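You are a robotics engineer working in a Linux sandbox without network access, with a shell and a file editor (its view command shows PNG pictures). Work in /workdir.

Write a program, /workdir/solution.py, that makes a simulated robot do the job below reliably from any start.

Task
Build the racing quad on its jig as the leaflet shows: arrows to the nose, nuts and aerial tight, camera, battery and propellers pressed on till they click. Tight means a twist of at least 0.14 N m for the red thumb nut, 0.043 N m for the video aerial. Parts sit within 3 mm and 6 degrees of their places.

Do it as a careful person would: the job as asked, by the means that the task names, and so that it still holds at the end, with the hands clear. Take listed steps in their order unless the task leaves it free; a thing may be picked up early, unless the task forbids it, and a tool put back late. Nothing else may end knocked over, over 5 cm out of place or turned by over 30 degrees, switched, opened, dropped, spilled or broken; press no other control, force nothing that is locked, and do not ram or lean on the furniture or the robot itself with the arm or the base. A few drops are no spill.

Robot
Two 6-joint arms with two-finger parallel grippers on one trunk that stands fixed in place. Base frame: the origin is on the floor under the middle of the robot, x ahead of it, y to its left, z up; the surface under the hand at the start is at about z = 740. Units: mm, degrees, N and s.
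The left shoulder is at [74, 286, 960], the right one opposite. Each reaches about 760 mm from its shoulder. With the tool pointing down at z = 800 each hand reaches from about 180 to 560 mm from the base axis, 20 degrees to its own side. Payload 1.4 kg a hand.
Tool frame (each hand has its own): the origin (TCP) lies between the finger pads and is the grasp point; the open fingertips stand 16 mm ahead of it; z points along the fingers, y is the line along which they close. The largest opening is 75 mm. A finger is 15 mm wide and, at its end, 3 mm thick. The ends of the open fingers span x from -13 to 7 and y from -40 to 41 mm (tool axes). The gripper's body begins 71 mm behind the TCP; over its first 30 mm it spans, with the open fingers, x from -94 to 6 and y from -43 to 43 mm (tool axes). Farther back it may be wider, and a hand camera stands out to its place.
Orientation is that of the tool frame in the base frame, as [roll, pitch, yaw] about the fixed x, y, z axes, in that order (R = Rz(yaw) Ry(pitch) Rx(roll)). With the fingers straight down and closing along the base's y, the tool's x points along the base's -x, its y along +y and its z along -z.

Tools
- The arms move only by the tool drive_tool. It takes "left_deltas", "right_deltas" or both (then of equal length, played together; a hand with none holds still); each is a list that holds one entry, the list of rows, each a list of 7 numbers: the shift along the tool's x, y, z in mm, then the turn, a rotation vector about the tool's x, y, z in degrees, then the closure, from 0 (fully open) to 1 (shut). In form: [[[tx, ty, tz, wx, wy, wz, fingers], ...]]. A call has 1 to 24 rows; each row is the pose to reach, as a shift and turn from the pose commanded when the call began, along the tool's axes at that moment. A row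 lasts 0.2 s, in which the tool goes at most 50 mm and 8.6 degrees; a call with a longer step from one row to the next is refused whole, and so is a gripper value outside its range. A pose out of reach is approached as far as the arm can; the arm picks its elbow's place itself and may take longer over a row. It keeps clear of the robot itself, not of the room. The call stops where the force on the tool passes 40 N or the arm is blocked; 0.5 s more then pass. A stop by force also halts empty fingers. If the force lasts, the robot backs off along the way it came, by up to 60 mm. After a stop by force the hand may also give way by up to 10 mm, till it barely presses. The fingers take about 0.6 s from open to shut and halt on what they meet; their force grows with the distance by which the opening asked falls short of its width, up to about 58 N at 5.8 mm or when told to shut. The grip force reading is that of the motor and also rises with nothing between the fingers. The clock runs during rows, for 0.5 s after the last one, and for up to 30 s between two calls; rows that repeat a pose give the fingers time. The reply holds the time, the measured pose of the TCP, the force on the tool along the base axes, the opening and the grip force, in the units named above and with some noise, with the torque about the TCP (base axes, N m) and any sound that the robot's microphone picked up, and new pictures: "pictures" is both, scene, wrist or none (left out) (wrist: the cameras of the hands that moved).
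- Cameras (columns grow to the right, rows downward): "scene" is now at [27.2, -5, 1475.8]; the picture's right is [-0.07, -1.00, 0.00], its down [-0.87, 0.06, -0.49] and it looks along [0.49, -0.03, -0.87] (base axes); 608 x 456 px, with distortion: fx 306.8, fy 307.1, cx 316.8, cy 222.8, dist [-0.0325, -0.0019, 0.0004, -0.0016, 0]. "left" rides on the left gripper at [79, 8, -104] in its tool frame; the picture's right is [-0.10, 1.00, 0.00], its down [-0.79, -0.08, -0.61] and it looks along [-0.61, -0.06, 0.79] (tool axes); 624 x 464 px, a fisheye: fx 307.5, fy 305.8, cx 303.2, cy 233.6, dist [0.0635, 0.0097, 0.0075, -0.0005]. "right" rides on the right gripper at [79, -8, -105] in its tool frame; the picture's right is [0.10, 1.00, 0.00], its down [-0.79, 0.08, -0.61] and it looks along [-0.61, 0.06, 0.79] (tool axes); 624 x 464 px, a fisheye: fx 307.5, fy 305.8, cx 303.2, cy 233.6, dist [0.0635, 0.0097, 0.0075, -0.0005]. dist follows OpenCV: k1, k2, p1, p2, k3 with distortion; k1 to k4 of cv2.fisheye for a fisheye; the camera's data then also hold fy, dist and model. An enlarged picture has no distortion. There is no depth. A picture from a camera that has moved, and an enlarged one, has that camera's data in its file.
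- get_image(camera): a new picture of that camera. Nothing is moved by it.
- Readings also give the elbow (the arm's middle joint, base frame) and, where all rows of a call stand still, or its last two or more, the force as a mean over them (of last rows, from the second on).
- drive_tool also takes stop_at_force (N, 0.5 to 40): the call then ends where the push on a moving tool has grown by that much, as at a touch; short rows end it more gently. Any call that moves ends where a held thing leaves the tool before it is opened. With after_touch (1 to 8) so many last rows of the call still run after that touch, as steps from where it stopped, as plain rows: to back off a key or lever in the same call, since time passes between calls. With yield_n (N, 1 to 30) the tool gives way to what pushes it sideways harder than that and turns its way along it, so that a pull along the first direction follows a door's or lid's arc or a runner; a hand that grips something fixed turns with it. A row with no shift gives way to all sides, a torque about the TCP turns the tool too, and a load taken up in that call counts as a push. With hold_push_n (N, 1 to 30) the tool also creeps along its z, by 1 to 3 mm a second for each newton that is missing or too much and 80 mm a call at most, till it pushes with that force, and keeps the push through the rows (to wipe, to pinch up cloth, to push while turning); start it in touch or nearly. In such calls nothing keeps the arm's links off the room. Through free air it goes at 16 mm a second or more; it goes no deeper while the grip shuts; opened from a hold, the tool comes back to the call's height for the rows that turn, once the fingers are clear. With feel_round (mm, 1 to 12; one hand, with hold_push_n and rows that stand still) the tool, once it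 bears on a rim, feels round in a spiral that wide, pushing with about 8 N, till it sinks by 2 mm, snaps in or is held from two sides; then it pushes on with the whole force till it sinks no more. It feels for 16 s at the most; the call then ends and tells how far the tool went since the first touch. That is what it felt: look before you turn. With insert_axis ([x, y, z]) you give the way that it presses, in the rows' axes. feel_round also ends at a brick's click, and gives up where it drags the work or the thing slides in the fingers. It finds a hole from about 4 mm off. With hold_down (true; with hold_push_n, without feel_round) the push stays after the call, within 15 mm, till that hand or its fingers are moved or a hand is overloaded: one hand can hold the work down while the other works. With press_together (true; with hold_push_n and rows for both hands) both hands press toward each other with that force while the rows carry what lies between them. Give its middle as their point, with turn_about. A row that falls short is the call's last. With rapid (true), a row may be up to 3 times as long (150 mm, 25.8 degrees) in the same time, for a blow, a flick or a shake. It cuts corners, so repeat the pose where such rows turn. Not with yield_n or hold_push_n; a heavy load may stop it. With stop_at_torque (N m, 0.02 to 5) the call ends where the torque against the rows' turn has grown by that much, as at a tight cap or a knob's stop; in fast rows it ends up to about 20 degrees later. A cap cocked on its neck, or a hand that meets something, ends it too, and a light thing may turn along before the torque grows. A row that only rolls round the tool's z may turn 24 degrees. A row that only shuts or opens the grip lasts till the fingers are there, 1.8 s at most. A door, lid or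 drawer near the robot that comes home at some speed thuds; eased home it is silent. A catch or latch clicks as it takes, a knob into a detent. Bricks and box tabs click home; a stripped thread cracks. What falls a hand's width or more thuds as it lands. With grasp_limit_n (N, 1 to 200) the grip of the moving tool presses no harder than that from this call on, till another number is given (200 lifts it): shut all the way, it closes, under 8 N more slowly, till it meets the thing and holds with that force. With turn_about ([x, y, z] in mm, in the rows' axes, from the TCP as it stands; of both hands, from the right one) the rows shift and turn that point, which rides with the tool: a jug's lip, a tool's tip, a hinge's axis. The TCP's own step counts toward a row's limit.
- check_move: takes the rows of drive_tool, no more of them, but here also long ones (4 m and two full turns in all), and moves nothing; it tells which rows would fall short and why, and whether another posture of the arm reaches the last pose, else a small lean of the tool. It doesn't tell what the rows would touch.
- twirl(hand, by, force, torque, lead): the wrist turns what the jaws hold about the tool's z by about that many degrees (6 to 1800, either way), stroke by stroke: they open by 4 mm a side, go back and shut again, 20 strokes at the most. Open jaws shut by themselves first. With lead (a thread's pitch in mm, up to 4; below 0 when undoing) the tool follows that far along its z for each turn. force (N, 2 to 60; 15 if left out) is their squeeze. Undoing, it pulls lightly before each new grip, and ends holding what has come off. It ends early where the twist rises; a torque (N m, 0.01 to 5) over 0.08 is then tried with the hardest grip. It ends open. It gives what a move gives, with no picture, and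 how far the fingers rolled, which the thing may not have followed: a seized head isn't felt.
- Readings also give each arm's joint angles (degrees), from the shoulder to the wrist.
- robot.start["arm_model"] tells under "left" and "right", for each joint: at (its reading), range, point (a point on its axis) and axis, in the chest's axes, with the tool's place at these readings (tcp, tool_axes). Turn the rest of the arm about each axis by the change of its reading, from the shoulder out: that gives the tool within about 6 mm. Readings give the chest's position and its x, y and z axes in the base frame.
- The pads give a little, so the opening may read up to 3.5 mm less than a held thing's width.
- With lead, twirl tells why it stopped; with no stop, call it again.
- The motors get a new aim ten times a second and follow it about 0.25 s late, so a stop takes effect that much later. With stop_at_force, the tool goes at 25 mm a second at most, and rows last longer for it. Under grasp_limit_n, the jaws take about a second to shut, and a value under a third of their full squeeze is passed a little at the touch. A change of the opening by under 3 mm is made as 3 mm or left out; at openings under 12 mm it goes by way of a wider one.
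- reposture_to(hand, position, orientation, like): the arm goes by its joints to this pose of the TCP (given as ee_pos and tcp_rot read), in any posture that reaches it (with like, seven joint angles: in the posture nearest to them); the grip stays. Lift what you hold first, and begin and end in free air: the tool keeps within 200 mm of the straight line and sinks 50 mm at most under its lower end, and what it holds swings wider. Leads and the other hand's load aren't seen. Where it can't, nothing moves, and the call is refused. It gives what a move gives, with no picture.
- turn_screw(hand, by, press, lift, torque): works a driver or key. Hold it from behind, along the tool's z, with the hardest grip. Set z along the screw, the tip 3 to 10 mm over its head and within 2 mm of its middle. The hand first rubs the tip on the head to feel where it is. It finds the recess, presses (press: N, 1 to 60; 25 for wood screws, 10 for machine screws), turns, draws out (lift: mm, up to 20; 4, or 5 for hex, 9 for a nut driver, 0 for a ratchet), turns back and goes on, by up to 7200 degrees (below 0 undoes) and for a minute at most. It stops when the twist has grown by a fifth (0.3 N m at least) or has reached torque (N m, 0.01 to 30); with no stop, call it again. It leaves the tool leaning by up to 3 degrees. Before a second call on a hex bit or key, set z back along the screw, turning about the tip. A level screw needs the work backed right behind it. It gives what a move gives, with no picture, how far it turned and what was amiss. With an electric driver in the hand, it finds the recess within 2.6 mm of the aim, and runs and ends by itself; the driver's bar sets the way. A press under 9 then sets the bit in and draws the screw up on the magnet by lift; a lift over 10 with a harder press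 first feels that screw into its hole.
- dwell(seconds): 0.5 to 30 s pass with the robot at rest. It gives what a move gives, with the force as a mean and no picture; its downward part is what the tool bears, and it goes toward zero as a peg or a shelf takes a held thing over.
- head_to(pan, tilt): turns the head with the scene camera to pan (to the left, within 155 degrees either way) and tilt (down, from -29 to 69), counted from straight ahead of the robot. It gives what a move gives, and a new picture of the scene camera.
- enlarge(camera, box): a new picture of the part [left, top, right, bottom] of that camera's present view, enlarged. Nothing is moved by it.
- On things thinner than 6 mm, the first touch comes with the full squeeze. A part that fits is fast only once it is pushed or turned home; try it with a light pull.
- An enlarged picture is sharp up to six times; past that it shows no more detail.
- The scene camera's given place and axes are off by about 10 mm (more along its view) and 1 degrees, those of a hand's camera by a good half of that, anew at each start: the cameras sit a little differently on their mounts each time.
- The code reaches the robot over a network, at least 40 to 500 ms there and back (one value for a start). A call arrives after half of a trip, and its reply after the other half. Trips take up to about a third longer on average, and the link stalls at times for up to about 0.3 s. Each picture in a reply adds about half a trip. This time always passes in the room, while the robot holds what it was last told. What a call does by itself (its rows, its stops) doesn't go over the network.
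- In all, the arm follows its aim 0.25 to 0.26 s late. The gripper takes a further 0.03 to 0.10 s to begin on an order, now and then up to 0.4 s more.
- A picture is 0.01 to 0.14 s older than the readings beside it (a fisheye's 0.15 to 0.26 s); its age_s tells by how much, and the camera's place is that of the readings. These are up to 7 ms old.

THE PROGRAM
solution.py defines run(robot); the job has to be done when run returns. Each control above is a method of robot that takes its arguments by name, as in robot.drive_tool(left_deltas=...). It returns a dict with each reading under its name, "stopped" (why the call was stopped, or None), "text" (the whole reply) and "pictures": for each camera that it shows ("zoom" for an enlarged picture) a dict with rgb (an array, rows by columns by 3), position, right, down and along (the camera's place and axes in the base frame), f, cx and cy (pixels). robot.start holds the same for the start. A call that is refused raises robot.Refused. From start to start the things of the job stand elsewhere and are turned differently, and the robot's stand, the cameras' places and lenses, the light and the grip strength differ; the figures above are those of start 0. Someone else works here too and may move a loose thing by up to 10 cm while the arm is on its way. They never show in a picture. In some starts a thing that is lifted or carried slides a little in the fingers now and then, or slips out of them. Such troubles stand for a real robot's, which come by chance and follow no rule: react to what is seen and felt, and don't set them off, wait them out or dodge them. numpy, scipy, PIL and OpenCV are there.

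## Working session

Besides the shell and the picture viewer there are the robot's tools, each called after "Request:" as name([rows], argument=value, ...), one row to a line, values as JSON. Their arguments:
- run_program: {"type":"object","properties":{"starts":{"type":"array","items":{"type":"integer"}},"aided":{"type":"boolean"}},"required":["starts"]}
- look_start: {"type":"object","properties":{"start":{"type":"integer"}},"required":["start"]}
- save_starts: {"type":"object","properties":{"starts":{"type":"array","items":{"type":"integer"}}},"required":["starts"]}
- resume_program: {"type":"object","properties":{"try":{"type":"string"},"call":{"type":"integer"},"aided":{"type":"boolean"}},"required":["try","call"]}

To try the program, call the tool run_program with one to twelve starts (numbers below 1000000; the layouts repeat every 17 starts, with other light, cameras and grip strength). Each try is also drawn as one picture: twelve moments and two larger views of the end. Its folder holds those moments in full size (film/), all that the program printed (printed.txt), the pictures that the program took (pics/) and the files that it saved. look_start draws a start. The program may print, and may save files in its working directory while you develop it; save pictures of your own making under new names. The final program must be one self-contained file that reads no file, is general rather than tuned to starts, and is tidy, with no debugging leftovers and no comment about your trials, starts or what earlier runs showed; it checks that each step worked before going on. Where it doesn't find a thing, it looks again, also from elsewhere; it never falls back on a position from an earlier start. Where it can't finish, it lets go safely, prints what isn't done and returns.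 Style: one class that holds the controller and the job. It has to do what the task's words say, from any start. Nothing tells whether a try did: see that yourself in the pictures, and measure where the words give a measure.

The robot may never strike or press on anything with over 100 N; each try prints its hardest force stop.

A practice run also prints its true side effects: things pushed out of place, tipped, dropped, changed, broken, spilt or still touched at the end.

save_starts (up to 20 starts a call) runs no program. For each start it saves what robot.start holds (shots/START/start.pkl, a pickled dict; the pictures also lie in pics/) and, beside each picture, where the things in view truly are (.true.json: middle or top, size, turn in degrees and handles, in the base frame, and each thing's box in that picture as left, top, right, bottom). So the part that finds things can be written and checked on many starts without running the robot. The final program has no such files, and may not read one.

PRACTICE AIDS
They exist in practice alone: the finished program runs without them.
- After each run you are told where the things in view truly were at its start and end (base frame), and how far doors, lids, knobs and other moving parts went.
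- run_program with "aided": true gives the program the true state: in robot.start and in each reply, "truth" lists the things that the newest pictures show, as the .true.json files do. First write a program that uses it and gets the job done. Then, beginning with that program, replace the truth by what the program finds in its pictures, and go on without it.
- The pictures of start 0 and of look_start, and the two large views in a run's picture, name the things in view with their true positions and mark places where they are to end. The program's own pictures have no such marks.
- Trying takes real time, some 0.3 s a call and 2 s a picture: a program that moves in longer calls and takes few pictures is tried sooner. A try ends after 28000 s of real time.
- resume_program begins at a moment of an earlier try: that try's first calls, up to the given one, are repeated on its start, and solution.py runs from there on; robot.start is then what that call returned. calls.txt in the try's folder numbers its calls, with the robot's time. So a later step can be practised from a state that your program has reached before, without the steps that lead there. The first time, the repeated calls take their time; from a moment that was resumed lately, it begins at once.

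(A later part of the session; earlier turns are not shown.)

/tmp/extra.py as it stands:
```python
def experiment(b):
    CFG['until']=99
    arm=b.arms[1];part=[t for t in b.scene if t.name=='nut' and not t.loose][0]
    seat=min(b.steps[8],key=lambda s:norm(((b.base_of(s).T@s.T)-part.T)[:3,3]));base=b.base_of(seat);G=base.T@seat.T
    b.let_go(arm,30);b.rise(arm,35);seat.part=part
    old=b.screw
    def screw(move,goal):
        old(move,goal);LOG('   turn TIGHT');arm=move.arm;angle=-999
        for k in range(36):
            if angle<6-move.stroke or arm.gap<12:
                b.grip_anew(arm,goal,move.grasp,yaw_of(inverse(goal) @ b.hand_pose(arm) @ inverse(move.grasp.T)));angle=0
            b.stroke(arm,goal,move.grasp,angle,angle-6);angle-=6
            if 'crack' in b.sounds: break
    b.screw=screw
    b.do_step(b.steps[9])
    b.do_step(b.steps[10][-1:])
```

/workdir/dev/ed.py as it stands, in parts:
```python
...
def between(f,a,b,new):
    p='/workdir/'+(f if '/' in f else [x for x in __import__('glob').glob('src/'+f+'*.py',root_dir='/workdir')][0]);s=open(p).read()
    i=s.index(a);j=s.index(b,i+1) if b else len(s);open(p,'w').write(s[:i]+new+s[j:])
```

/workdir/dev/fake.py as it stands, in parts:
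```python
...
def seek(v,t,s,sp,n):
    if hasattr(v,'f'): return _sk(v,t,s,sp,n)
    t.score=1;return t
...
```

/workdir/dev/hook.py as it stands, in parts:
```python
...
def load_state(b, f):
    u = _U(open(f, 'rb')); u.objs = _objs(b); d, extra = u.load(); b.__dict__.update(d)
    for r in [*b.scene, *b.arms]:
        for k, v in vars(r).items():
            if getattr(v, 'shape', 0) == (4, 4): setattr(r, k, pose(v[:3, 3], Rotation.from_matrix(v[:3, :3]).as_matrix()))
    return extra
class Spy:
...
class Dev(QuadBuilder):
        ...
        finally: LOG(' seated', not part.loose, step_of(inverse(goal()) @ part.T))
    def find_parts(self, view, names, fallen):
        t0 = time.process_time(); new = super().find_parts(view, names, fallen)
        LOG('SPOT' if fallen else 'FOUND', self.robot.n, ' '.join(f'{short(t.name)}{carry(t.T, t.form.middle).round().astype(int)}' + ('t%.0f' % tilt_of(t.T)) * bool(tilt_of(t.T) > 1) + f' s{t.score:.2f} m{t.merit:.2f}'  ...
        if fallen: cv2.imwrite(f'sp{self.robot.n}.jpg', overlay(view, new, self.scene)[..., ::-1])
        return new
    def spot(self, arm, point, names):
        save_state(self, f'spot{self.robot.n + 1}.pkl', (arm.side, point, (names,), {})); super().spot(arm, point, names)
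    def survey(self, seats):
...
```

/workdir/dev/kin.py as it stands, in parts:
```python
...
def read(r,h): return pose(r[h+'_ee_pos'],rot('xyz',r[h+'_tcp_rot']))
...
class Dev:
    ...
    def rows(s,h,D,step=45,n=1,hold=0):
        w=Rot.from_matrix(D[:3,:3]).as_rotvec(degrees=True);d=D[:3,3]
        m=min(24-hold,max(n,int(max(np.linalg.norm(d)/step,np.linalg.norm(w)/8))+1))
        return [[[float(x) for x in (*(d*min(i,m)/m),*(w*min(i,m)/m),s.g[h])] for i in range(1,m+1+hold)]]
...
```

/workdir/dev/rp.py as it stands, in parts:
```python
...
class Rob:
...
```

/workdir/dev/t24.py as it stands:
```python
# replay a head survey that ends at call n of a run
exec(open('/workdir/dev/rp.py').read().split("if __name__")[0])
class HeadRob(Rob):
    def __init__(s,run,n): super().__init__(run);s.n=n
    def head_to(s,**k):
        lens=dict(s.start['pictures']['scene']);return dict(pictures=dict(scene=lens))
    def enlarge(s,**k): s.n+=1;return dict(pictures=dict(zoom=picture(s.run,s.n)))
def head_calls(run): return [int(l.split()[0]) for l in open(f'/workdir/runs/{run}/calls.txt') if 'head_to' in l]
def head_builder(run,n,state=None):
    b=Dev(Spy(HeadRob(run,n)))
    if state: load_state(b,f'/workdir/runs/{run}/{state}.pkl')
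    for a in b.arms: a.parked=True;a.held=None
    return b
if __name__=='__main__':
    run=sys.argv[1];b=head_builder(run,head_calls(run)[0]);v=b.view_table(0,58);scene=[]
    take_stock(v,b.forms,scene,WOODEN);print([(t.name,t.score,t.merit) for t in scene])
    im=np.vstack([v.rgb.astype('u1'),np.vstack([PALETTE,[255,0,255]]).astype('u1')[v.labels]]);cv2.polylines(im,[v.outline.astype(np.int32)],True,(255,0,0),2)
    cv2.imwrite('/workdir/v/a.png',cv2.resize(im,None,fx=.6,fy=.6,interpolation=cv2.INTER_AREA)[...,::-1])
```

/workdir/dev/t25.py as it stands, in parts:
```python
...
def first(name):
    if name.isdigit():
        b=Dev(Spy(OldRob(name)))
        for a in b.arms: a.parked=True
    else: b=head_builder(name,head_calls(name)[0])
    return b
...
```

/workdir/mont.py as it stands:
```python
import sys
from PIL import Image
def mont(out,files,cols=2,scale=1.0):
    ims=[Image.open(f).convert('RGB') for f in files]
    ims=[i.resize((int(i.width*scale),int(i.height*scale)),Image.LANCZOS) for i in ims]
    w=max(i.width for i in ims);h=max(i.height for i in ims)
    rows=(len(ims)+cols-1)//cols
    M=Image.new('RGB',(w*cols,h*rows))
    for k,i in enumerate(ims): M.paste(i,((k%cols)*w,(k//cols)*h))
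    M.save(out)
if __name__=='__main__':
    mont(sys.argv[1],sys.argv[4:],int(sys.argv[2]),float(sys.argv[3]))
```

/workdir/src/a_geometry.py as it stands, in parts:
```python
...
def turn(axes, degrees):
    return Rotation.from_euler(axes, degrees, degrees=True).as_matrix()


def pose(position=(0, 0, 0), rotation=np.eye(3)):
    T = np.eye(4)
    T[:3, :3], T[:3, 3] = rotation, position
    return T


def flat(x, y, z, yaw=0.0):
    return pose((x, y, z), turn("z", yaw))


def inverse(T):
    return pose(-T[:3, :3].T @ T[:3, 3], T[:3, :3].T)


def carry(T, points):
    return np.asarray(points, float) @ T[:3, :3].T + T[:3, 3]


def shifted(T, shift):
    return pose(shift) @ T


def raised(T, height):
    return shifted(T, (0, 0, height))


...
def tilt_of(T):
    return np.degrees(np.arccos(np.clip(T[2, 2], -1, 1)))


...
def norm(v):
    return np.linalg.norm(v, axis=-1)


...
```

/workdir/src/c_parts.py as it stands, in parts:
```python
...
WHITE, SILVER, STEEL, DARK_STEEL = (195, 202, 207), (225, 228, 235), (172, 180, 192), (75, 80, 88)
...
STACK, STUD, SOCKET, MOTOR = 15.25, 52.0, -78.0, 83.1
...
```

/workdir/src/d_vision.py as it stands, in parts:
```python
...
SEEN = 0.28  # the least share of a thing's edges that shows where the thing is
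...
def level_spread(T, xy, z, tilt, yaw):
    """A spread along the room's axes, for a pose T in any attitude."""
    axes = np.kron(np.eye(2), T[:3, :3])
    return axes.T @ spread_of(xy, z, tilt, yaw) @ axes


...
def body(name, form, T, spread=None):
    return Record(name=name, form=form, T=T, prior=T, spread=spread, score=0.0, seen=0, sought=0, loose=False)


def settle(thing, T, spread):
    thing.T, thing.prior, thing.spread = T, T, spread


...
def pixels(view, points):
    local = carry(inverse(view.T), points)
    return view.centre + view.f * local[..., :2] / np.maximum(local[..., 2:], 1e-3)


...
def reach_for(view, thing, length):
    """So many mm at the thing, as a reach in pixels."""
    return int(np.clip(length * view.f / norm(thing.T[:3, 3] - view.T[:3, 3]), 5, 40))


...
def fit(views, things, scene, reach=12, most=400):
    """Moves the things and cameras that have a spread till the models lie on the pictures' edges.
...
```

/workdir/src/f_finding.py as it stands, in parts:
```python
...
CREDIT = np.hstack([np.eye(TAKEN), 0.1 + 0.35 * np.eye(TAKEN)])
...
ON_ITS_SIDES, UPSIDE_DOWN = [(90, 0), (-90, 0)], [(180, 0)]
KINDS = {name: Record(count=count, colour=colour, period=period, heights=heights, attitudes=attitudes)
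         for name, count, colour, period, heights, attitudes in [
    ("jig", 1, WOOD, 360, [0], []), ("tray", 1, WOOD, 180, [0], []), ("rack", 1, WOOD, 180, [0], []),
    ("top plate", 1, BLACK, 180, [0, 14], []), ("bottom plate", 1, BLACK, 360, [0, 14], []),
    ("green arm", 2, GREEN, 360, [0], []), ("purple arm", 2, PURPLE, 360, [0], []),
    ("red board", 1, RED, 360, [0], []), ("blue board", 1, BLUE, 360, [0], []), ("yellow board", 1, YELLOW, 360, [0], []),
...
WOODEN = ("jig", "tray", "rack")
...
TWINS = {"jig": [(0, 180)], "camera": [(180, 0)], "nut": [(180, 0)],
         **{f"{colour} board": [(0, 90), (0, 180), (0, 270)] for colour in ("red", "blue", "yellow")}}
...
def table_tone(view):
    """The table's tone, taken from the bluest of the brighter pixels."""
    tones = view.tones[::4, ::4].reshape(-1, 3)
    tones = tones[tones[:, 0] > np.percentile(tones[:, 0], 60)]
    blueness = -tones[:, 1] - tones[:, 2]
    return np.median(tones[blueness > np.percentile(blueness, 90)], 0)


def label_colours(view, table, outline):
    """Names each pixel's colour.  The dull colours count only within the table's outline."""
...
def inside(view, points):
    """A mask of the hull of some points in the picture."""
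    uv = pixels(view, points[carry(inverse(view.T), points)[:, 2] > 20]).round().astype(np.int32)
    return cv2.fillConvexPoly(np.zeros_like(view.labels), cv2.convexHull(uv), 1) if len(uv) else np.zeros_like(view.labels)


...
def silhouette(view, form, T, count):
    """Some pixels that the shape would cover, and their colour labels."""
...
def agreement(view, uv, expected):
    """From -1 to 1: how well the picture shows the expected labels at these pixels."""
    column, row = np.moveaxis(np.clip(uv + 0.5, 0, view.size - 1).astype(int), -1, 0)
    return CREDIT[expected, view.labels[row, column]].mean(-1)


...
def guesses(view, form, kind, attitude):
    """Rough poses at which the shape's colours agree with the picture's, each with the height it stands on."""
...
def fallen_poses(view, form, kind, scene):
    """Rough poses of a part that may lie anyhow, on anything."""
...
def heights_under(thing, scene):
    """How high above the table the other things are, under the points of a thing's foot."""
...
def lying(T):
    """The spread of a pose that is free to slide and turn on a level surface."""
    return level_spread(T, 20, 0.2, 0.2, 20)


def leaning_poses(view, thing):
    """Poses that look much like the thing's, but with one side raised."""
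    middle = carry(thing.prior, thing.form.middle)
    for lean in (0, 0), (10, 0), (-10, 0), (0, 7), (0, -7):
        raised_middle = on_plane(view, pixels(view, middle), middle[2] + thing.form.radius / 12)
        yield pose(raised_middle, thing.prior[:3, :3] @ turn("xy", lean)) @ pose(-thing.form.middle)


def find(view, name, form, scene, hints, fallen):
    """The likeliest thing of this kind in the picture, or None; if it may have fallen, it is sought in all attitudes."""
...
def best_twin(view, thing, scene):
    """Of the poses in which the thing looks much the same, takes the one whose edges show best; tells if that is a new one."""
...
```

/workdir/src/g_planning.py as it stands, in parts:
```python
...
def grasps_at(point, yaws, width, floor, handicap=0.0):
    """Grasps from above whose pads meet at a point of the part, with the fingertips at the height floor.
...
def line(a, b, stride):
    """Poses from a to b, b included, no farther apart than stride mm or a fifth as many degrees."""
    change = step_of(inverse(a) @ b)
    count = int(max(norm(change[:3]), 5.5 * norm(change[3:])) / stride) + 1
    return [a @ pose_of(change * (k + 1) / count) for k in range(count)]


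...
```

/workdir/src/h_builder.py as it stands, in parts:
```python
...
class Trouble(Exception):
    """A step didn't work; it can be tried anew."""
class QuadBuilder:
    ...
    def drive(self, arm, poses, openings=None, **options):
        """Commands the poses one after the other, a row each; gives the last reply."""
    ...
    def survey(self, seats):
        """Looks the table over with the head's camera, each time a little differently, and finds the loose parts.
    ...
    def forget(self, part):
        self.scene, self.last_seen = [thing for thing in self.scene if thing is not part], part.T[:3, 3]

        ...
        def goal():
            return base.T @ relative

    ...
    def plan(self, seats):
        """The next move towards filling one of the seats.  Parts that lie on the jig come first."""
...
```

View /workdir/v/a.png

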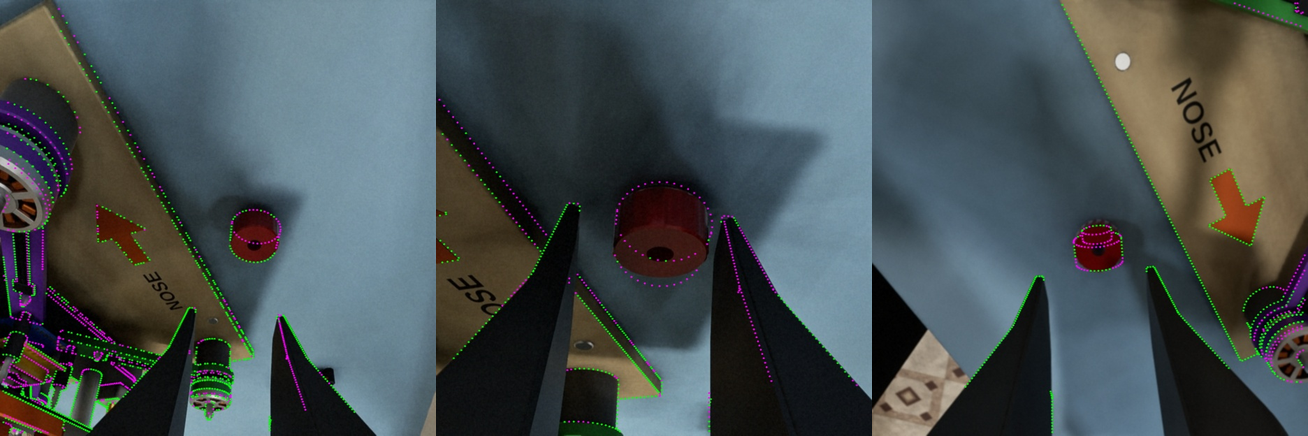

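```bash
cd /workdir && python - <<'E'
import re,glob,collections
S=collections.defaultdict(list)
def short(n): return ''.join(w[:2] for w in n.split())
import pickle
for f in glob.glob('runs/02[678]*/log.txt'):
    name=None
    for l in open(f):
        m=re.match(r' pick (.*) (left|right) cost',l)
        if m: name=short(m.group(1))
        elif name and 'LOOK' in l:
            v=[int(x) for x in re.findall(' '+name+r'(\d+)',l)]
            if v: S[name].append(max(v))
            name=None
for k,v in S.items(): print(k,sorted(v)[:14],len(v))
E
grep -n "SEEN" src/d_vision.py | head -3; sed -n 1,60p dev/rp.py; cat dev/t30.py | head -50
```

```text
bopl [67, 72, 74, 74] 4
puar [0, 63, 64, 71, 71, 74, 76, 77, 81] 9
grar [0, 67, 69, 71, 76, 80, 81, 81, 81] 9
rebo [75, 76, 80, 84] 4
blbo [65, 66, 68, 68, 77] 5
yebo [68, 70, 70, 74, 81] 5
ca [0, 66, 70, 74, 78, 78, 79, 85, 89, 91, 98, 100] 12
sl [45, 57, 58, 63, 73, 78, 85, 87] 8
topl [76, 78, 80, 85] 4
nu [62, 68, 69, 71, 75, 75, 77, 79] 8
ae [73, 77, 77, 79, 81] 5
grpr [62, 65, 67, 69, 69, 72, 72, 74, 75, 77, 79, 96] 12
pupr [76, 77, 79, 82, 83, 85, 87, 87] 8
ba [69, 70, 76, 80, 81, 83] 6
8:SEEN = 0.28  # the least share of a thing's edges that shows where the thing is
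271:    if merit < SEEN:
# replay of saved looks
import sys,os,glob
os.environ['OMP_NUM_THREADS']='1';os.environ['OPENBLAS_NUM_THREADS']='1'
for _f in sorted(glob.glob('/workdir/src/*.py'))+['/workdir/dev/hook.py']: exec(compile(open(_f).read(),_f,'exec'))
def LOG(*a): print(' '.join(' '.join(map(str,a)).split()))
def picture(run,n):
    C=[l.split() for l in open(f'/workdir/runs/{run}/calls.txt')];k=sum(c[3].startswith('enlarge') and int(c[0])>n for c in C if c[0].isdigit())
    f=sorted(glob.glob(f'/workdir/runs/{run}/pics/*_zoom.json'),key=lambda s:int(s.split('/')[-1].split('_')[0]))[-1-k][:-5];p=json.load(open(f+'.json'));p={k:np.array(v) if isinstance(v,list) else v for k,v in p.items()};p['rgb']=cv2.imread(f+'.png')[...,::-1].copy();return p
class Rob:
    Refused=KeyError
    def __init__(s,run): s.run=run;s.start=pickle.load(open(f'/workdir/runs/{run}/start.pkl','rb'))
    def enlarge(s,**k): return dict(pictures=dict(zoom=picture(s.run,s.n)))
_B={}
def builder(run,n):
    if 'b' not in _B: _B['b']=Dev(Spy(Rob(run)))
    b=_B['b'];b.robot.r=Rob(run);b.robot.r.n=n;b.robot.n=n-1
    side,points,a,k=load_state(b,f'/workdir/runs/{run}/look{n}.pkl');arm=[x for x in b.arms if x.side==side][0]
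    b.__dict__.setdefault('moves',1)
    for t in b.scene:
        t.__dict__.setdefault('sought',0)
    return b,arm,points,a,k
def looks(run): return sorted(int(f.split('look')[-1][:-4]) for f in glob.glob(f'/workdir/runs/{run}/look*.pkl'))
def replay(run,n):
    b,arm,points,a,k=builder(run,n)
    try: v=b.look(arm,points,*a,**k)
    except Trouble as e: print('TROUBLE',e);v=None
    return b,arm,v
def resid(view,things,scene,sc=2):
    im=cv2.resize((np.clip(view.rgb/255,0,1)**.6*255).astype('u1'),None,fx=sc,fy=sc,interpolation=cv2.INTER_CUBIC)
    for t in things:
        s=visible_edges(view,t,scene,500)
        if len(s.points)<4: continue
        find_edges(s,5);m=misses(s)[0];uv=(pixels(view,carry(t.T,s.points))+.5)*sc-.5
        for p,n,d,k in zip(uv,s.normal,m,s.match):
            q=p+n*d*sc*6
            if k>.25: cv2.line(im,tuple((p*16).astype(int)),tuple((q*16).astype(int)),(0,255,0),1,cv2.LINE_AA,4)
            cv2.circle(im,tuple((p*16).astype(int)),20,(255,255,0) if k>.25 else (255,0,255),-1,cv2.LINE_AA,4)
    return im
os.chdir('/workdir/v')
if __name__=='__main__':
    for n in map(int,sys.argv[2:]) if sys.argv[2:] else looks(sys.argv[1]): replay(sys.argv[1],n)
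# forced all-attitude search in recorded hand views (held part or target removed from the scene)
exec(open('/workdir/dev/rp.py').read().split('if __name__')[0])
def LOG(*a):pass
run=sys.argv[1];L=open(f'/workdir/runs/{run}/log.txt').read().split('\n');ns=[];new=False;prev=None
for l in L:
    if l.startswith(' pick'): new=True
    if 'LOOK' in l:
        prev=int(l.split()[0])
        if new and sys.argv[2]=='a': ns.append(prev);new=False
    if l.startswith(' seated') and sys.argv[2]=='s': ns.append(prev)
_g=guesses
def guesses(*a): return []
for n in ns:
    b,arm,points,a,k=builder(run,n);part=a[0] if a else min([t for t in b.scene if t.loose],key=lambda t:norm(carry(t.T,t.form.middle)-np.mean(points,0)))
    view=b.look(arm,points,*a);b.scene=[t for t in b.scene if t is not part]
    t0=time.time();view.spread=None
    label_colours(view, table_tone(view), b.table);take_explained(view,b.scene);take_pixels(view,view.riders[0][0]);b.mask_leaflet(view)
    f=find(view,part.name,part.form,b.scene,[],True)
    if f is None: print(n,part.name,'NONE',part.score);continue
    e=min([step_of(inverse(T)@f.T) for T in alike_poses(part.name,part.T)],key=lambda e:norm(e[3:]))
    print(n,part.name,'s%.2f/%.2f m%.2f'%(f.score,part.score,f.merit),carry(f.T,f.form.middle)-carry(part.T,f.form.middle),e[3:],'%.0fs'%(time.time()-t0),flush=True)
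```

```bash
cd /workdir && cp -r src old/src_1445 && ./ed <<'E'
sub('h_','''    def find_parts(self, view, names, fallen):
        """Adds the parts of these kinds that the view shows and the scene lacks, and gives them.
        They may stand in the rack or on a free seat."""''','''    def find_parts(self, view, names, fallen, hints=()):
        """Adds the parts of these kinds that the view shows and the scene lacks, and gives them.
        They may stand in the rack or on a free seat."""''',
'''        hints = [("sleeve", rack.T''','''        hints = [*hints] + [("sleeve", rack.T''',
'''            thing.loose = True
''','''            thing.loose, thing.sure = True, fallen or not self.moves or not KINDS[thing.name].attitudes
''',
'''    def spot(self, arm, point, names):''','''    def spot(self, arm, point, names, hints=()):''',
'''self.find_parts(view, names, True)''','''self.find_parts(view, names, True, hints)''',
'''        if part.score < SEEN:
            self.forget(part)
            self.spot(arm, self.last_seen, [part.name])
            raise Trouble(f"the {part.name} is not where it was")''','''        if part.score < (SEEN if part.sure else 0.7):
            self.forget(part)
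            self.spot(arm, self.last_seen, [part.name], [(part.name, part.T)] * int(part.score > SEEN))
            raise Trouble(f"the {part.name} does not lie as expected")''',
'''        self.drive(arm, [raised(arm.aim, 14), rows[0], *rows], rapid=True)''','''        self.drive(arm, [raised(arm.aim, 14), *line(raised(arm.aim, 14), rows[0], 110), *rows], rapid=True)''',
'''(KINDS[part.name].attitudes[:3] if tilt_of(part.T) > 40 else [])''','''(STOPOVERS.get(part.name, []) if tilt_of(part.T) > 40 else [])''')
sub('g_p','''REGRASP_COST = 14.0
''','''REGRASP_COST = 14.0

# The attitudes in which a part may be laid down on its way to standing upright.
STOPOVERS = {**{name: kind.attitudes[:3] for name, kind in KINDS.items()}, **dict.fromkeys(BOARDS, ON_ITS_SIDES + [(0, 90), (0, -90)])}
''','''def make_grasps():''','''def grasps_on_grommets():
    """Slanting grasps on two of a board's grommets, by which it is stood on its edge and tipped over."""
    return [Record(T=flat(0, 0, 0, yaw) @ flip @ grasp.T, width=grasp.width, cost=2.0, firm=False, rough=False)
            for yaw in range(0, 360, 90) for flip in (np.eye(4), pose((0, 0, 12), turn("x", 180)))
            for grasp in grasps_at((STACK, 0, 8), [0], 37.6, 2.5) if grasp.T[0, 2] < -0.6]


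def make_grasps():''','''(0, 90), 36.4, 1.5, 5)
''','''(0, 90), 36.4, 1.5, 5) + grasps_on_grommets()
''','''    return {"bottom plate": plate, "green arm": arm, "purple arm": arm,
            "red board": board, "blue board": board, "yellow board": board, "camera": camera,
''','''    return {"bottom plate": plate, "green arm": arm, "purple arm": arm, **dict.fromkeys(BOARDS, board), "camera": camera,
''')
sub('f_','''WOODEN = ("jig", "tray", "rack")''','''WOODEN, BOARDS = ("jig", "tray", "rack"), ("red board", "blue board", "yellow board")''',
'''"nut": [(180, 0)],
         **{f"{colour} board": [(0, 90), (0, 180), (0, 270)] for colour in ("red", "blue", "yellow")}}''','''"nut": [(180, 0)], **dict.fromkeys(BOARDS, [(0, 90), (0, 180), (0, 270)])}''',
'''    if thing.name not in TWINS:''','''    if thing.name not in TWINS or (thing.name in BOARDS and thing.T[:3, 2] @ (view.T - thing.T)[:3, 3] < 0):''',
'''    return CREDIT[expected, view.labels[row, column]].mean(-1)''','''    return CREDIT[expected, view.labels[row, column]].sum(-1) / max(1, len(expected))''',
'''        best = max(found + [best] * bool(best), key=lambda thing: thing.merit, default=None)''','''        found = [thing for thing in found if thing.score > 0.45 and thing.merit > 0.95]
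        best = max(found + [best] * bool(best), key=lambda thing: thing.merit, default=None)''',
'''    view.on_table = cv2.erode(inside(view, rim), np.ones((9, 9))) > 0
''','''    view.on_table = cv2.erode(inside(view, rim), np.ones((9, 9))) > 0
''')
E
sed -i 's/def find_parts(self, view, names, fallen):/def find_parts(self, view, names, fallen, *a):/; s/super().find_parts(view, names, fallen)/super().find_parts(view, names, fallen, *a)/; s/def spot(self, arm, point, names):/def spot(self, arm, point, names, *a):/; s/(arm.side, point, (names,), {})); super().spot(arm, point, names)/(arm.side, point, (names, *a), {})); super().spot(arm, point, names, *a)/' dev/hook.py
cat > dev/t32.py <<'E'
# replay of spot calls: run n...
exec(open('/workdir/dev/rp.py').read().split('if __name__')[0])
def spotb(run,n):
    b=Dev(Spy(Rob(run)));b.robot.r.n=n;b.robot.n=n-1
    side,point,a,k=load_state(b,f'/workdir/runs/{run}/spot{n}.pkl');arm=[x for x in b.arms if x.side==side][0]
    return b,arm,point,a
if __name__=='__main__':
    _L=LOG
    def LOG(*a):
        if a[0] in('SPOT',): _L(*a)
    run=sys.argv[1]
    for n in map(int,sys.argv[2:]):
        b,arm,point,a=spotb(run,n);b.spot(arm,point,*a)
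E
ls runs/033_start27/spot*.pkl | sed 's/.*spot//;s/.pkl//' | sort -n | tr '\n' ' '; nproc; (python dev/t32.py 033_start27 605 628 649 672 676 700 &  python dev/t32.py 033_start25 849 868 372 389 & wait); python - <<'E'
import pickle
E
python mont.py v/a.png 3 0.8 runs/033_start27/sp605.jpg runs/033_start27/sp628.jpg runs/033_start27/sp676.jpg runs/033_start25/sp849.jpg runs/033_start25/sp868.jpg runs/033_start24/sp944.jpg
```

```text
121 194 332 358 392 423 605 628 633 647 649 672 676 690 692 694 696 698 700 704 718 740 762 782 784 786 788 790 812 902 1061 1298 2056 2196 2198 2200 2
SPOT 849 sl[356 151 763]t35 s0.61 m1.03 n 23 10s
SPOT 868 sl[424 55 768]t175 s0.72 m1.39 n 23 8s
SPOT 372 blbo[448 95 792]t47 s0.58 m1.10 n 23 4s
SPOT 389 blbo[444 100 798]t47 s0.50 m0.99 n 23 4s
SPOT 605 n 22 7s
SPOT 628 sl[293 -65 761] s0.58 m1.18 n 23 8s
SPOT 649 sl[ 291 -417 746]t90 s0.49 m0.81 n 23 5s
SPOT 672 sl[ 290 -349 761] s0.36 m1.00 n 23 8s
SPOT 676 sl[361 134 746]t90 s0.67 m1.30 n 23 15s
SPOT 700 sl[ 294 -401 761] s0.47 m1.26 n 23 8s
```

View /workdir/v/a.png

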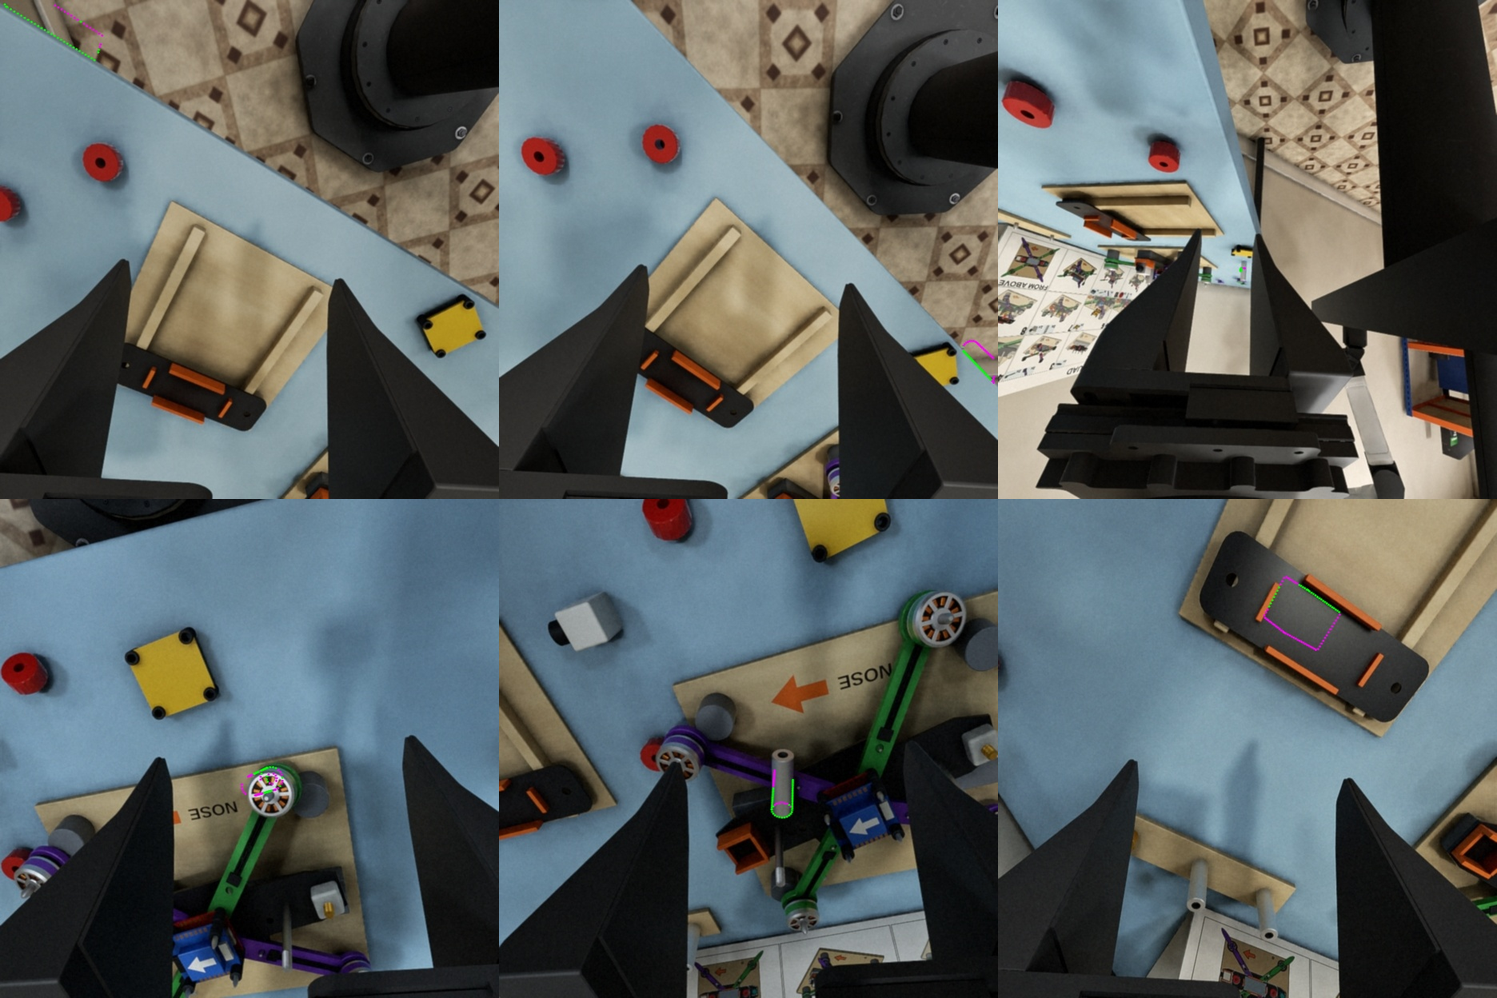

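```bash
cd /workdir && ./ed <<'E'
between('f_','def find(view, name, form, scene, hints, fallen):','def best_twin(','''def find(view, name, form, scene, hints, fallen):
    """The likeliest thing of this kind in the picture, or None; if it may have fallen, it is sought in all attitudes."""
    def rated(T, spread, handicap):
        thing = body(name, form, T, spread)
        thing.leaning = handicap > 0.05
        fit([view], [thing], scene, reach_for(view, thing, 3 + form.radius / 10), 200)
        thing.merit = thing.score + agreement(view, *silhouette(view, form, thing.T, 600)) - handicap
        return thing

    def likeliest(best, things):
        least = 1.2 if kind.colour is WHITE else 0.95
        things = [thing for thing in things if not fallen or (thing.score > 0.45 and thing.merit > least and norm((thing.T - view.T)[:3, 3]) < 330)]
        return max([best] + things, key=lambda thing: thing.merit)

    kind = KINDS[name]
    hinted = [rated(T, lying(T), 0) for other, T in hints
              if other == name and all(norm(T[:3, 3] - thing.T[:3, 3]) > 5 for thing in scene if thing.name == name)]
    best = max(hinted, key=lambda thing: thing.merit, default=Record(merit=-np.inf, score=1))
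    for attitude in [(0, 0)] + kind.attitudes:
        for T, height in guesses(view, form, kind, attitude):
            under = heights_under(body(name, form, T), [b for b in scene if b.name in WOODEN])
            if abs(under.max() - height) < 3 or (height == 0 and np.median(under) < 1):
                best = likeliest(best, [rated(T, lying(T), 0.02 * any(attitude))])
    if best.score < 0.7 and name not in WOODEN:
        best = likeliest(best, [rated(T, level_spread(T, 20, 4, 6, 20), 8 / form.radius) for T in leaning_poses(view, best)])
    if fallen and best.merit < 1.6:
        found = [rated(T, level_spread(T, 20, 6, 15, 20), 0.1) for T in fallen_poses(view, form, kind, scene)]
        best = likeliest(best, [rated(thing.T, thing.spread, 0.1) for thing in sorted(found, key=lambda thing: -thing.merit)[:8]])
    if best.merit < 0.75 or best.score < 0.3:
        return None
    if name in REVERSIBLE and best.T[2, 2] < 0:
        best.T = best.prior = turned_about_middle(best, (180, 0))
    return best


def turned_about_middle(thing, angles):
    return thing.T @ pose(thing.form.middle, turn("xz", angles)) @ pose(-thing.form.middle)


''')
sub('f_','''    middle = pose(thing.form.middle)
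    twins = [seek(view, body(thing.name, thing.form, thing.T @ middle @ pose(rotation=turn("xz", angles)) @ inverse(middle)),
''','''    twins = [seek(view, body(thing.name, thing.form, turned_about_middle(thing, angles)),
''','''
# The turns about x and z''','''REVERSIBLE = ("sleeve", "green propeller", "purple propeller")

# The turns about x and z''')
sub('h_','''label_colours(view, table_tone(view), self.table)''','''label_colours(view, table_tone(view), 0.88 * self.table + 0.12 * self.jig.T[:3, 3])''')
E
grep -n "def body" -A8 src/*.py; grep -n "def settle" -A5 src/*.py; (python dev/t32.py 033_start27 605 628 649 672 676 700 332 902 &  python dev/t32.py 033_start25 849 868 372 389 455 56 242 & wait); cat dev/t25.py
```

```text
src/d_vision.py:28:def body(name, form, T, spread=None):
src/d_vision.py-29-    return Record(name=name, form=form, T=T, prior=T, spread=spread, score=0.0, seen=0, sought=0, loose=False)
src/d_vision.py-30-
src/d_vision.py-31-
src/d_vision.py-32-def settle(thing, T, spread):
src/d_vision.py-33-    thing.T, thing.prior, thing.spread = T, T, spread
src/d_vision.py-34-
src/d_vision.py-35-
src/d_vision.py-36-def tone(rgb):
src/d_vision.py:32:def settle(thing, T, spread):
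src/d_vision.py-33-    thing.T, thing.prior, thing.spread = T, T, spread
src/d_vision.py-34-
src/d_vision.py-35-
src/d_vision.py-36-def tone(rgb):
src/d_vision.py-37-    """Colours as brightness and two hues, in which a change of light is only an offset."""
SPOT 849 n 22 9s
SPOT 868 sl[424 55 768]t5 s0.72 m1.39 n 23 7s
SPOT 372 blbo[448 95 792]t47 s0.58 m1.10 n 23 4s
SPOT 389 blbo[444 100 798]t47 s0.50 m0.99 n 23 4s
SPOT 455 yebo[468 65 778]t133 s0.73 m1.06 n 23 6s
SPOT 56 bopl[335 78 761]t119 s0.86 m1.51 n 23 4s
SPOT 242 grar[420 144 776]t28 s0.78 m1.44 n 23 4s
SPOT 605 n 22 5s
SPOT 628 n 22 7s
SPOT 649 n 22 2s
SPOT 672 n 22 7s
SPOT 676 n 22 14s
SPOT 700 n 22 5s
SPOT 332 yebo[346 -54 747]t178 s0.78 m1.59 n 23 3s
SPOT 902 nu[592 -87 745]t94 s0.80 m1.46 n 22 8s
# first survey on all recorded starts
exec(open('/workdir/dev/t24.py').read().split("if __name__=='__main__':\n    run")[0])
class OldRob:
    Refused=KeyError
    def __init__(s,n): s.L=pickle.load(open(f'/workdir/runs/009_start{n}/log.pkl','rb'));s.start=s.L[0];s.k=2
    def head_to(s,**k): return s.L[2]
    def enlarge(s,**k): s.k+=1;return s.L[min(s.k,len(s.L)-3)]
def first(name):
    if name.isdigit():
        b=Dev(Spy(OldRob(name)))
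        for a in b.arms: a.parked=True
    else: b=head_builder(name,head_calls(name)[0])
    return b
if __name__=='__main__':
  LOG=lambda *a:0;DEBUG=1
  for name in sys.argv[1:]:
    b=first(name);t0=time.time()
    vt=b.view_table
    def keep(*a): b.V=vt(*a);return b.V
    b.view_table=keep
    try: b.survey()
    except Trouble as e: print(name,e);continue
    print(name,'%.0fs'%(time.time()-t0),'jig %.0f'%yaw_of(b.jig.T),len(b.walls),'missing',[n for n in KINDS for _ in range(KINDS[n].count-sum(t.name==n for t in b.scene))],[(short(t.name),round(100*t.score),round(100*t.merit)) for t in b.scene if t.merit<1.1 or t.score<.5],
      [(short(t.name),round(tilt_of(t.T))) for t in b.scene if tilt_of(t.T)>1.5],flush=True)
    pickle.dump(([(t.name,t.T) for t in b.scene],b.walls,b.table),open(f'/workdir/dev/sc_{name}.pkl','wb'))
```

```bash
cd /workdir && sed -i 's/try: b.survey()/try: b.survey(b.steps[0])/' dev/t25.py && cat > dev/t33.py <<'E'
# offline: chain of plans from a saved state
exec(open('/workdir/dev/rp.py').read().split('if __name__')[0])
run,k=sys.argv[1:3]
b=Dev(Spy(Rob(run)));load_state(b,f'/workdir/runs/{run}/state{k}.pkl')
seats=[s for s in next(st for st in b.steps if any(s.part is None for s in st)) if s.part is None]
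P = lambda T: round(np.degrees(np.arctan2(-T[2, 0], -T[2, 2])))
for i in range(5):
    t0=time.time()
    try: m=b.plan(seats)
    except Trouble as e: print(e);break
    if m.grasp is None: print('drag',m.shift);settle(m.part,shifted(m.part.T,m.shift),m.part.spread);continue
    print(m.part.name,m.arm.side,'%.1f'%m.cost,m.final,'rough' if m.grasp.rough else '',m.grasp.T[:3,3],P(m.start@m.grasp.T),P(m.goal@m.grasp.T),'tilt',round(tilt_of(m.start)),round(tilt_of(m.goal)),m.goal[:3,3],'%.0fs'%(time.time()-t0),flush=True)
    if m.final: break
    settle(m.part,m.goal,m.part.spread)
E
grep -A1 "^MOVE" runs/033_start27/log.txt | grep -B1 "yellow" | grep MOVE | head -4; grep -A1 "^MOVE" runs/033_start24/log.txt | grep -B1 "red board" | grep MOVE;  grep -A1 "^MOVE" runs/033_start25/log.txt | grep -B1 "yellow board" | grep MOVE; grep -A1 "^MOVE" runs/033_start27/log.txt | grep -B1 "no way was found to move the nut" | head -1; grep -A1 "^MOVE" runs/033_start24/log.txt | grep -B1 "no way was found to move the green" | head -1
(python dev/t25.py 0 1 2 3 4 5 6 7 > v/r1.txt 2>&1 & python dev/t25.py 8 9 10 11 12 13 14 15 > v/r2.txt 2>&1; wait); cat v/r1.txt v/r2.txt | cut -c1-200
```

```text
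MOVE 13 done 7 call 287
MOVE 14 done 7 call 303
MOVE 15 done 7 call 332
MOVE 16 done 7 call 358
MOVE 11 done 5 call 258
MOVE 12 done 5 call 278
MOVE 13 done 5 call 293
MOVE 14 done 5 call 319
MOVE 15 done 5 call 346
MOVE 16 done 5 call 361
MOVE 17 done 5 call 371
MOVE 18 done 5 call 381
MOVE 19 done 7 call 427
MOVE 20 done 7 call 455
MOVE 21 done 7 call 476
MOVE 22 done 7 call 503
MOVE 23 done 7 call 532
MOVE 24 done 7 call 564
MOVE 25 done 7 call 596
MOVE 26 done 7 call 612
MOVE 40 done 12 call 902
MOVE 74 done 18 call 1713
0 7s jig -90 3 missing [] [] [('ca', 90)]
1 7s jig -90 3 missing [] [('blbo', 73, 99)] [('bopl', 5), ('nu', 90), ('ca', 90)]
2 7s jig -89 3 missing [] [] [('ca', 90)]
3 7s jig -90 3 missing [] [] [('ca', 90)]
4 7s jig -89 3 missing [] [('tr', 47, 110)] []
5 6s jig -90 3 missing [] [] [('bopl', 13), ('nu', 90), ('ca', 90)]
6 7s jig -90 3 missing [] [] [('bopl', 8)]
7 8s jig -89 3 missing [] [('grpr', 50, 143)] [('ca', 90)]
8 4s jig -90 3 missing ['red board', 'green propeller', 'green propeller', 'purple propeller'] [('pupr', 55, 82), ('ca', 35, 77), ('sl', 62, 78)] [('ca', 90)]
9 8s jig -90 3 missing [] [] []
10 7s jig -89 3 missing [] [] [('bopl', 3), ('nu', 90), ('ca', 90)]
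11 7s jig -90 3 missing [] [('tr', 49, 112)] [('ca', 90)]
12 7s jig -89 3 missing [] [] []
13 6s jig -90 3 missing ['nut'] [] [('bopl', 7), ('ca', 90)]
14 7s jig -90 3 missing [] [] [('bopl', 6), ('ca', 90)]
15 7s jig -91 3 missing [] [] [('nu', 90), ('ca', 90)]
```

```bash
cd /workdir && cat > dev/t34.py <<'E'
exec(open('/workdir/dev/t25.py').read().split("if __name__=='__main__':\n  LOG")[0])
LOG=lambda *a:0
tiles=[]
for name in sys.argv[1:]:
    b=first(name);vt=b.view_table
    def keep(*a): b.V=vt(*a);return b.V
    b.view_table=keep;b.survey(b.steps[0]);im=np.clip(b.V.rgb,0,255).astype('u1')
    for t in b.scene:
        if t.name=='nut':
            u,v=pixels(b.V,carry(t.T,t.form.middle)).astype(int);c=cv2.resize(im[v-30:v+30,u-30:u+30],(240,240),interpolation=cv2.INTER_CUBIC)
            cv2.putText(c,f'{name} t{tilt_of(t.T):.0f} {t.score:.2f} {t.merit:.2f}',(2,14),0,.5,(255,255,0));tiles.append(c)
while len(tiles)%6: tiles.append(0*tiles[0])
cv2.imwrite('/workdir/v/a.png',np.vstack([np.hstack(tiles[k:k+6]) for k in range(0,len(tiles),6)])[...,::-1])
E
python dev/t34.py 1 5 10 15 13 7; (python dev/t33.py 033_start27 15; python dev/t33.py 033_start24 15; python dev/t33.py 033_start27 40 ) > v/r1.txt & (python dev/t33.py 033_start25 22;  python dev/t33.py 033_start24 14; python dev/t33.py 033_start24 74) > v/r2.txt; wait; cat v/r1.txt v/r2.txt
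```

```text
yellow board right 43.9 False  [ 0.  22.6 -5.9] 47 -44 tilt 178 90 [332.7 -74.9 758.8] 3s
yellow board right 23.2 False  [ 0.  22.6 17.9] -44 46 tilt 90 0 [336.9 -79.1 740. ] 3s
yellow board left 2.6 True  [-3.5 -3.5 19.6] 22 22 tilt 0 0 [519.6  15.8 793.8] 0s
red board left 45.6 False  [-22.6   0.   -5.9] 47 -44 tilt 179 90 [286.3 136.2 758.8] 2s
red board left 25.4 False  [-22.6   0.   17.9] -44 46 tilt 90 0 [ 258.6 -113.2  740. ] 2s
red board right 5.3 True  [ 0.9 -0.  17.5] 0 0 tilt 0 0 [401.6 -10.3 769.9] 1s
no way was found to move the nut
yellow board left 42.3 False  [ 0.  14.6 -6.6] -38 50 tilt 177 90 [294.  118.8 758.8] 2s
yellow board left 20.1 False  [ 0.  22.6 17.9] -44 46 tilt 90 0 [306.7  -6.7 740. ] 2s
yellow board left 0.0 True  [-1.4 -1.4 18.5] 0 0 tilt 0 0 [446.8 103.  793.9] 0s
red board left 46.2 False rough [-0.2 -2.7 -6.3] 0 49 tilt 164 115 [290. 147. 763.] 7s
red board left 43.8 False  [ -0.  -22.6  -5.9] -19 -44 tilt 115 90 [290.9 147.3 758.8] 2s
red board left 25.4 False  [ -0.  -22.6  17.9] -44 46 tilt 90 0 [ 258.6 -113.2  740. ] 2s
red board left 5.3 True  [-0.  -2.6 18.4] 12 12 tilt 0 0 [401.5 -10.2 769.8] 0s
no way was found to move the green propeller
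```

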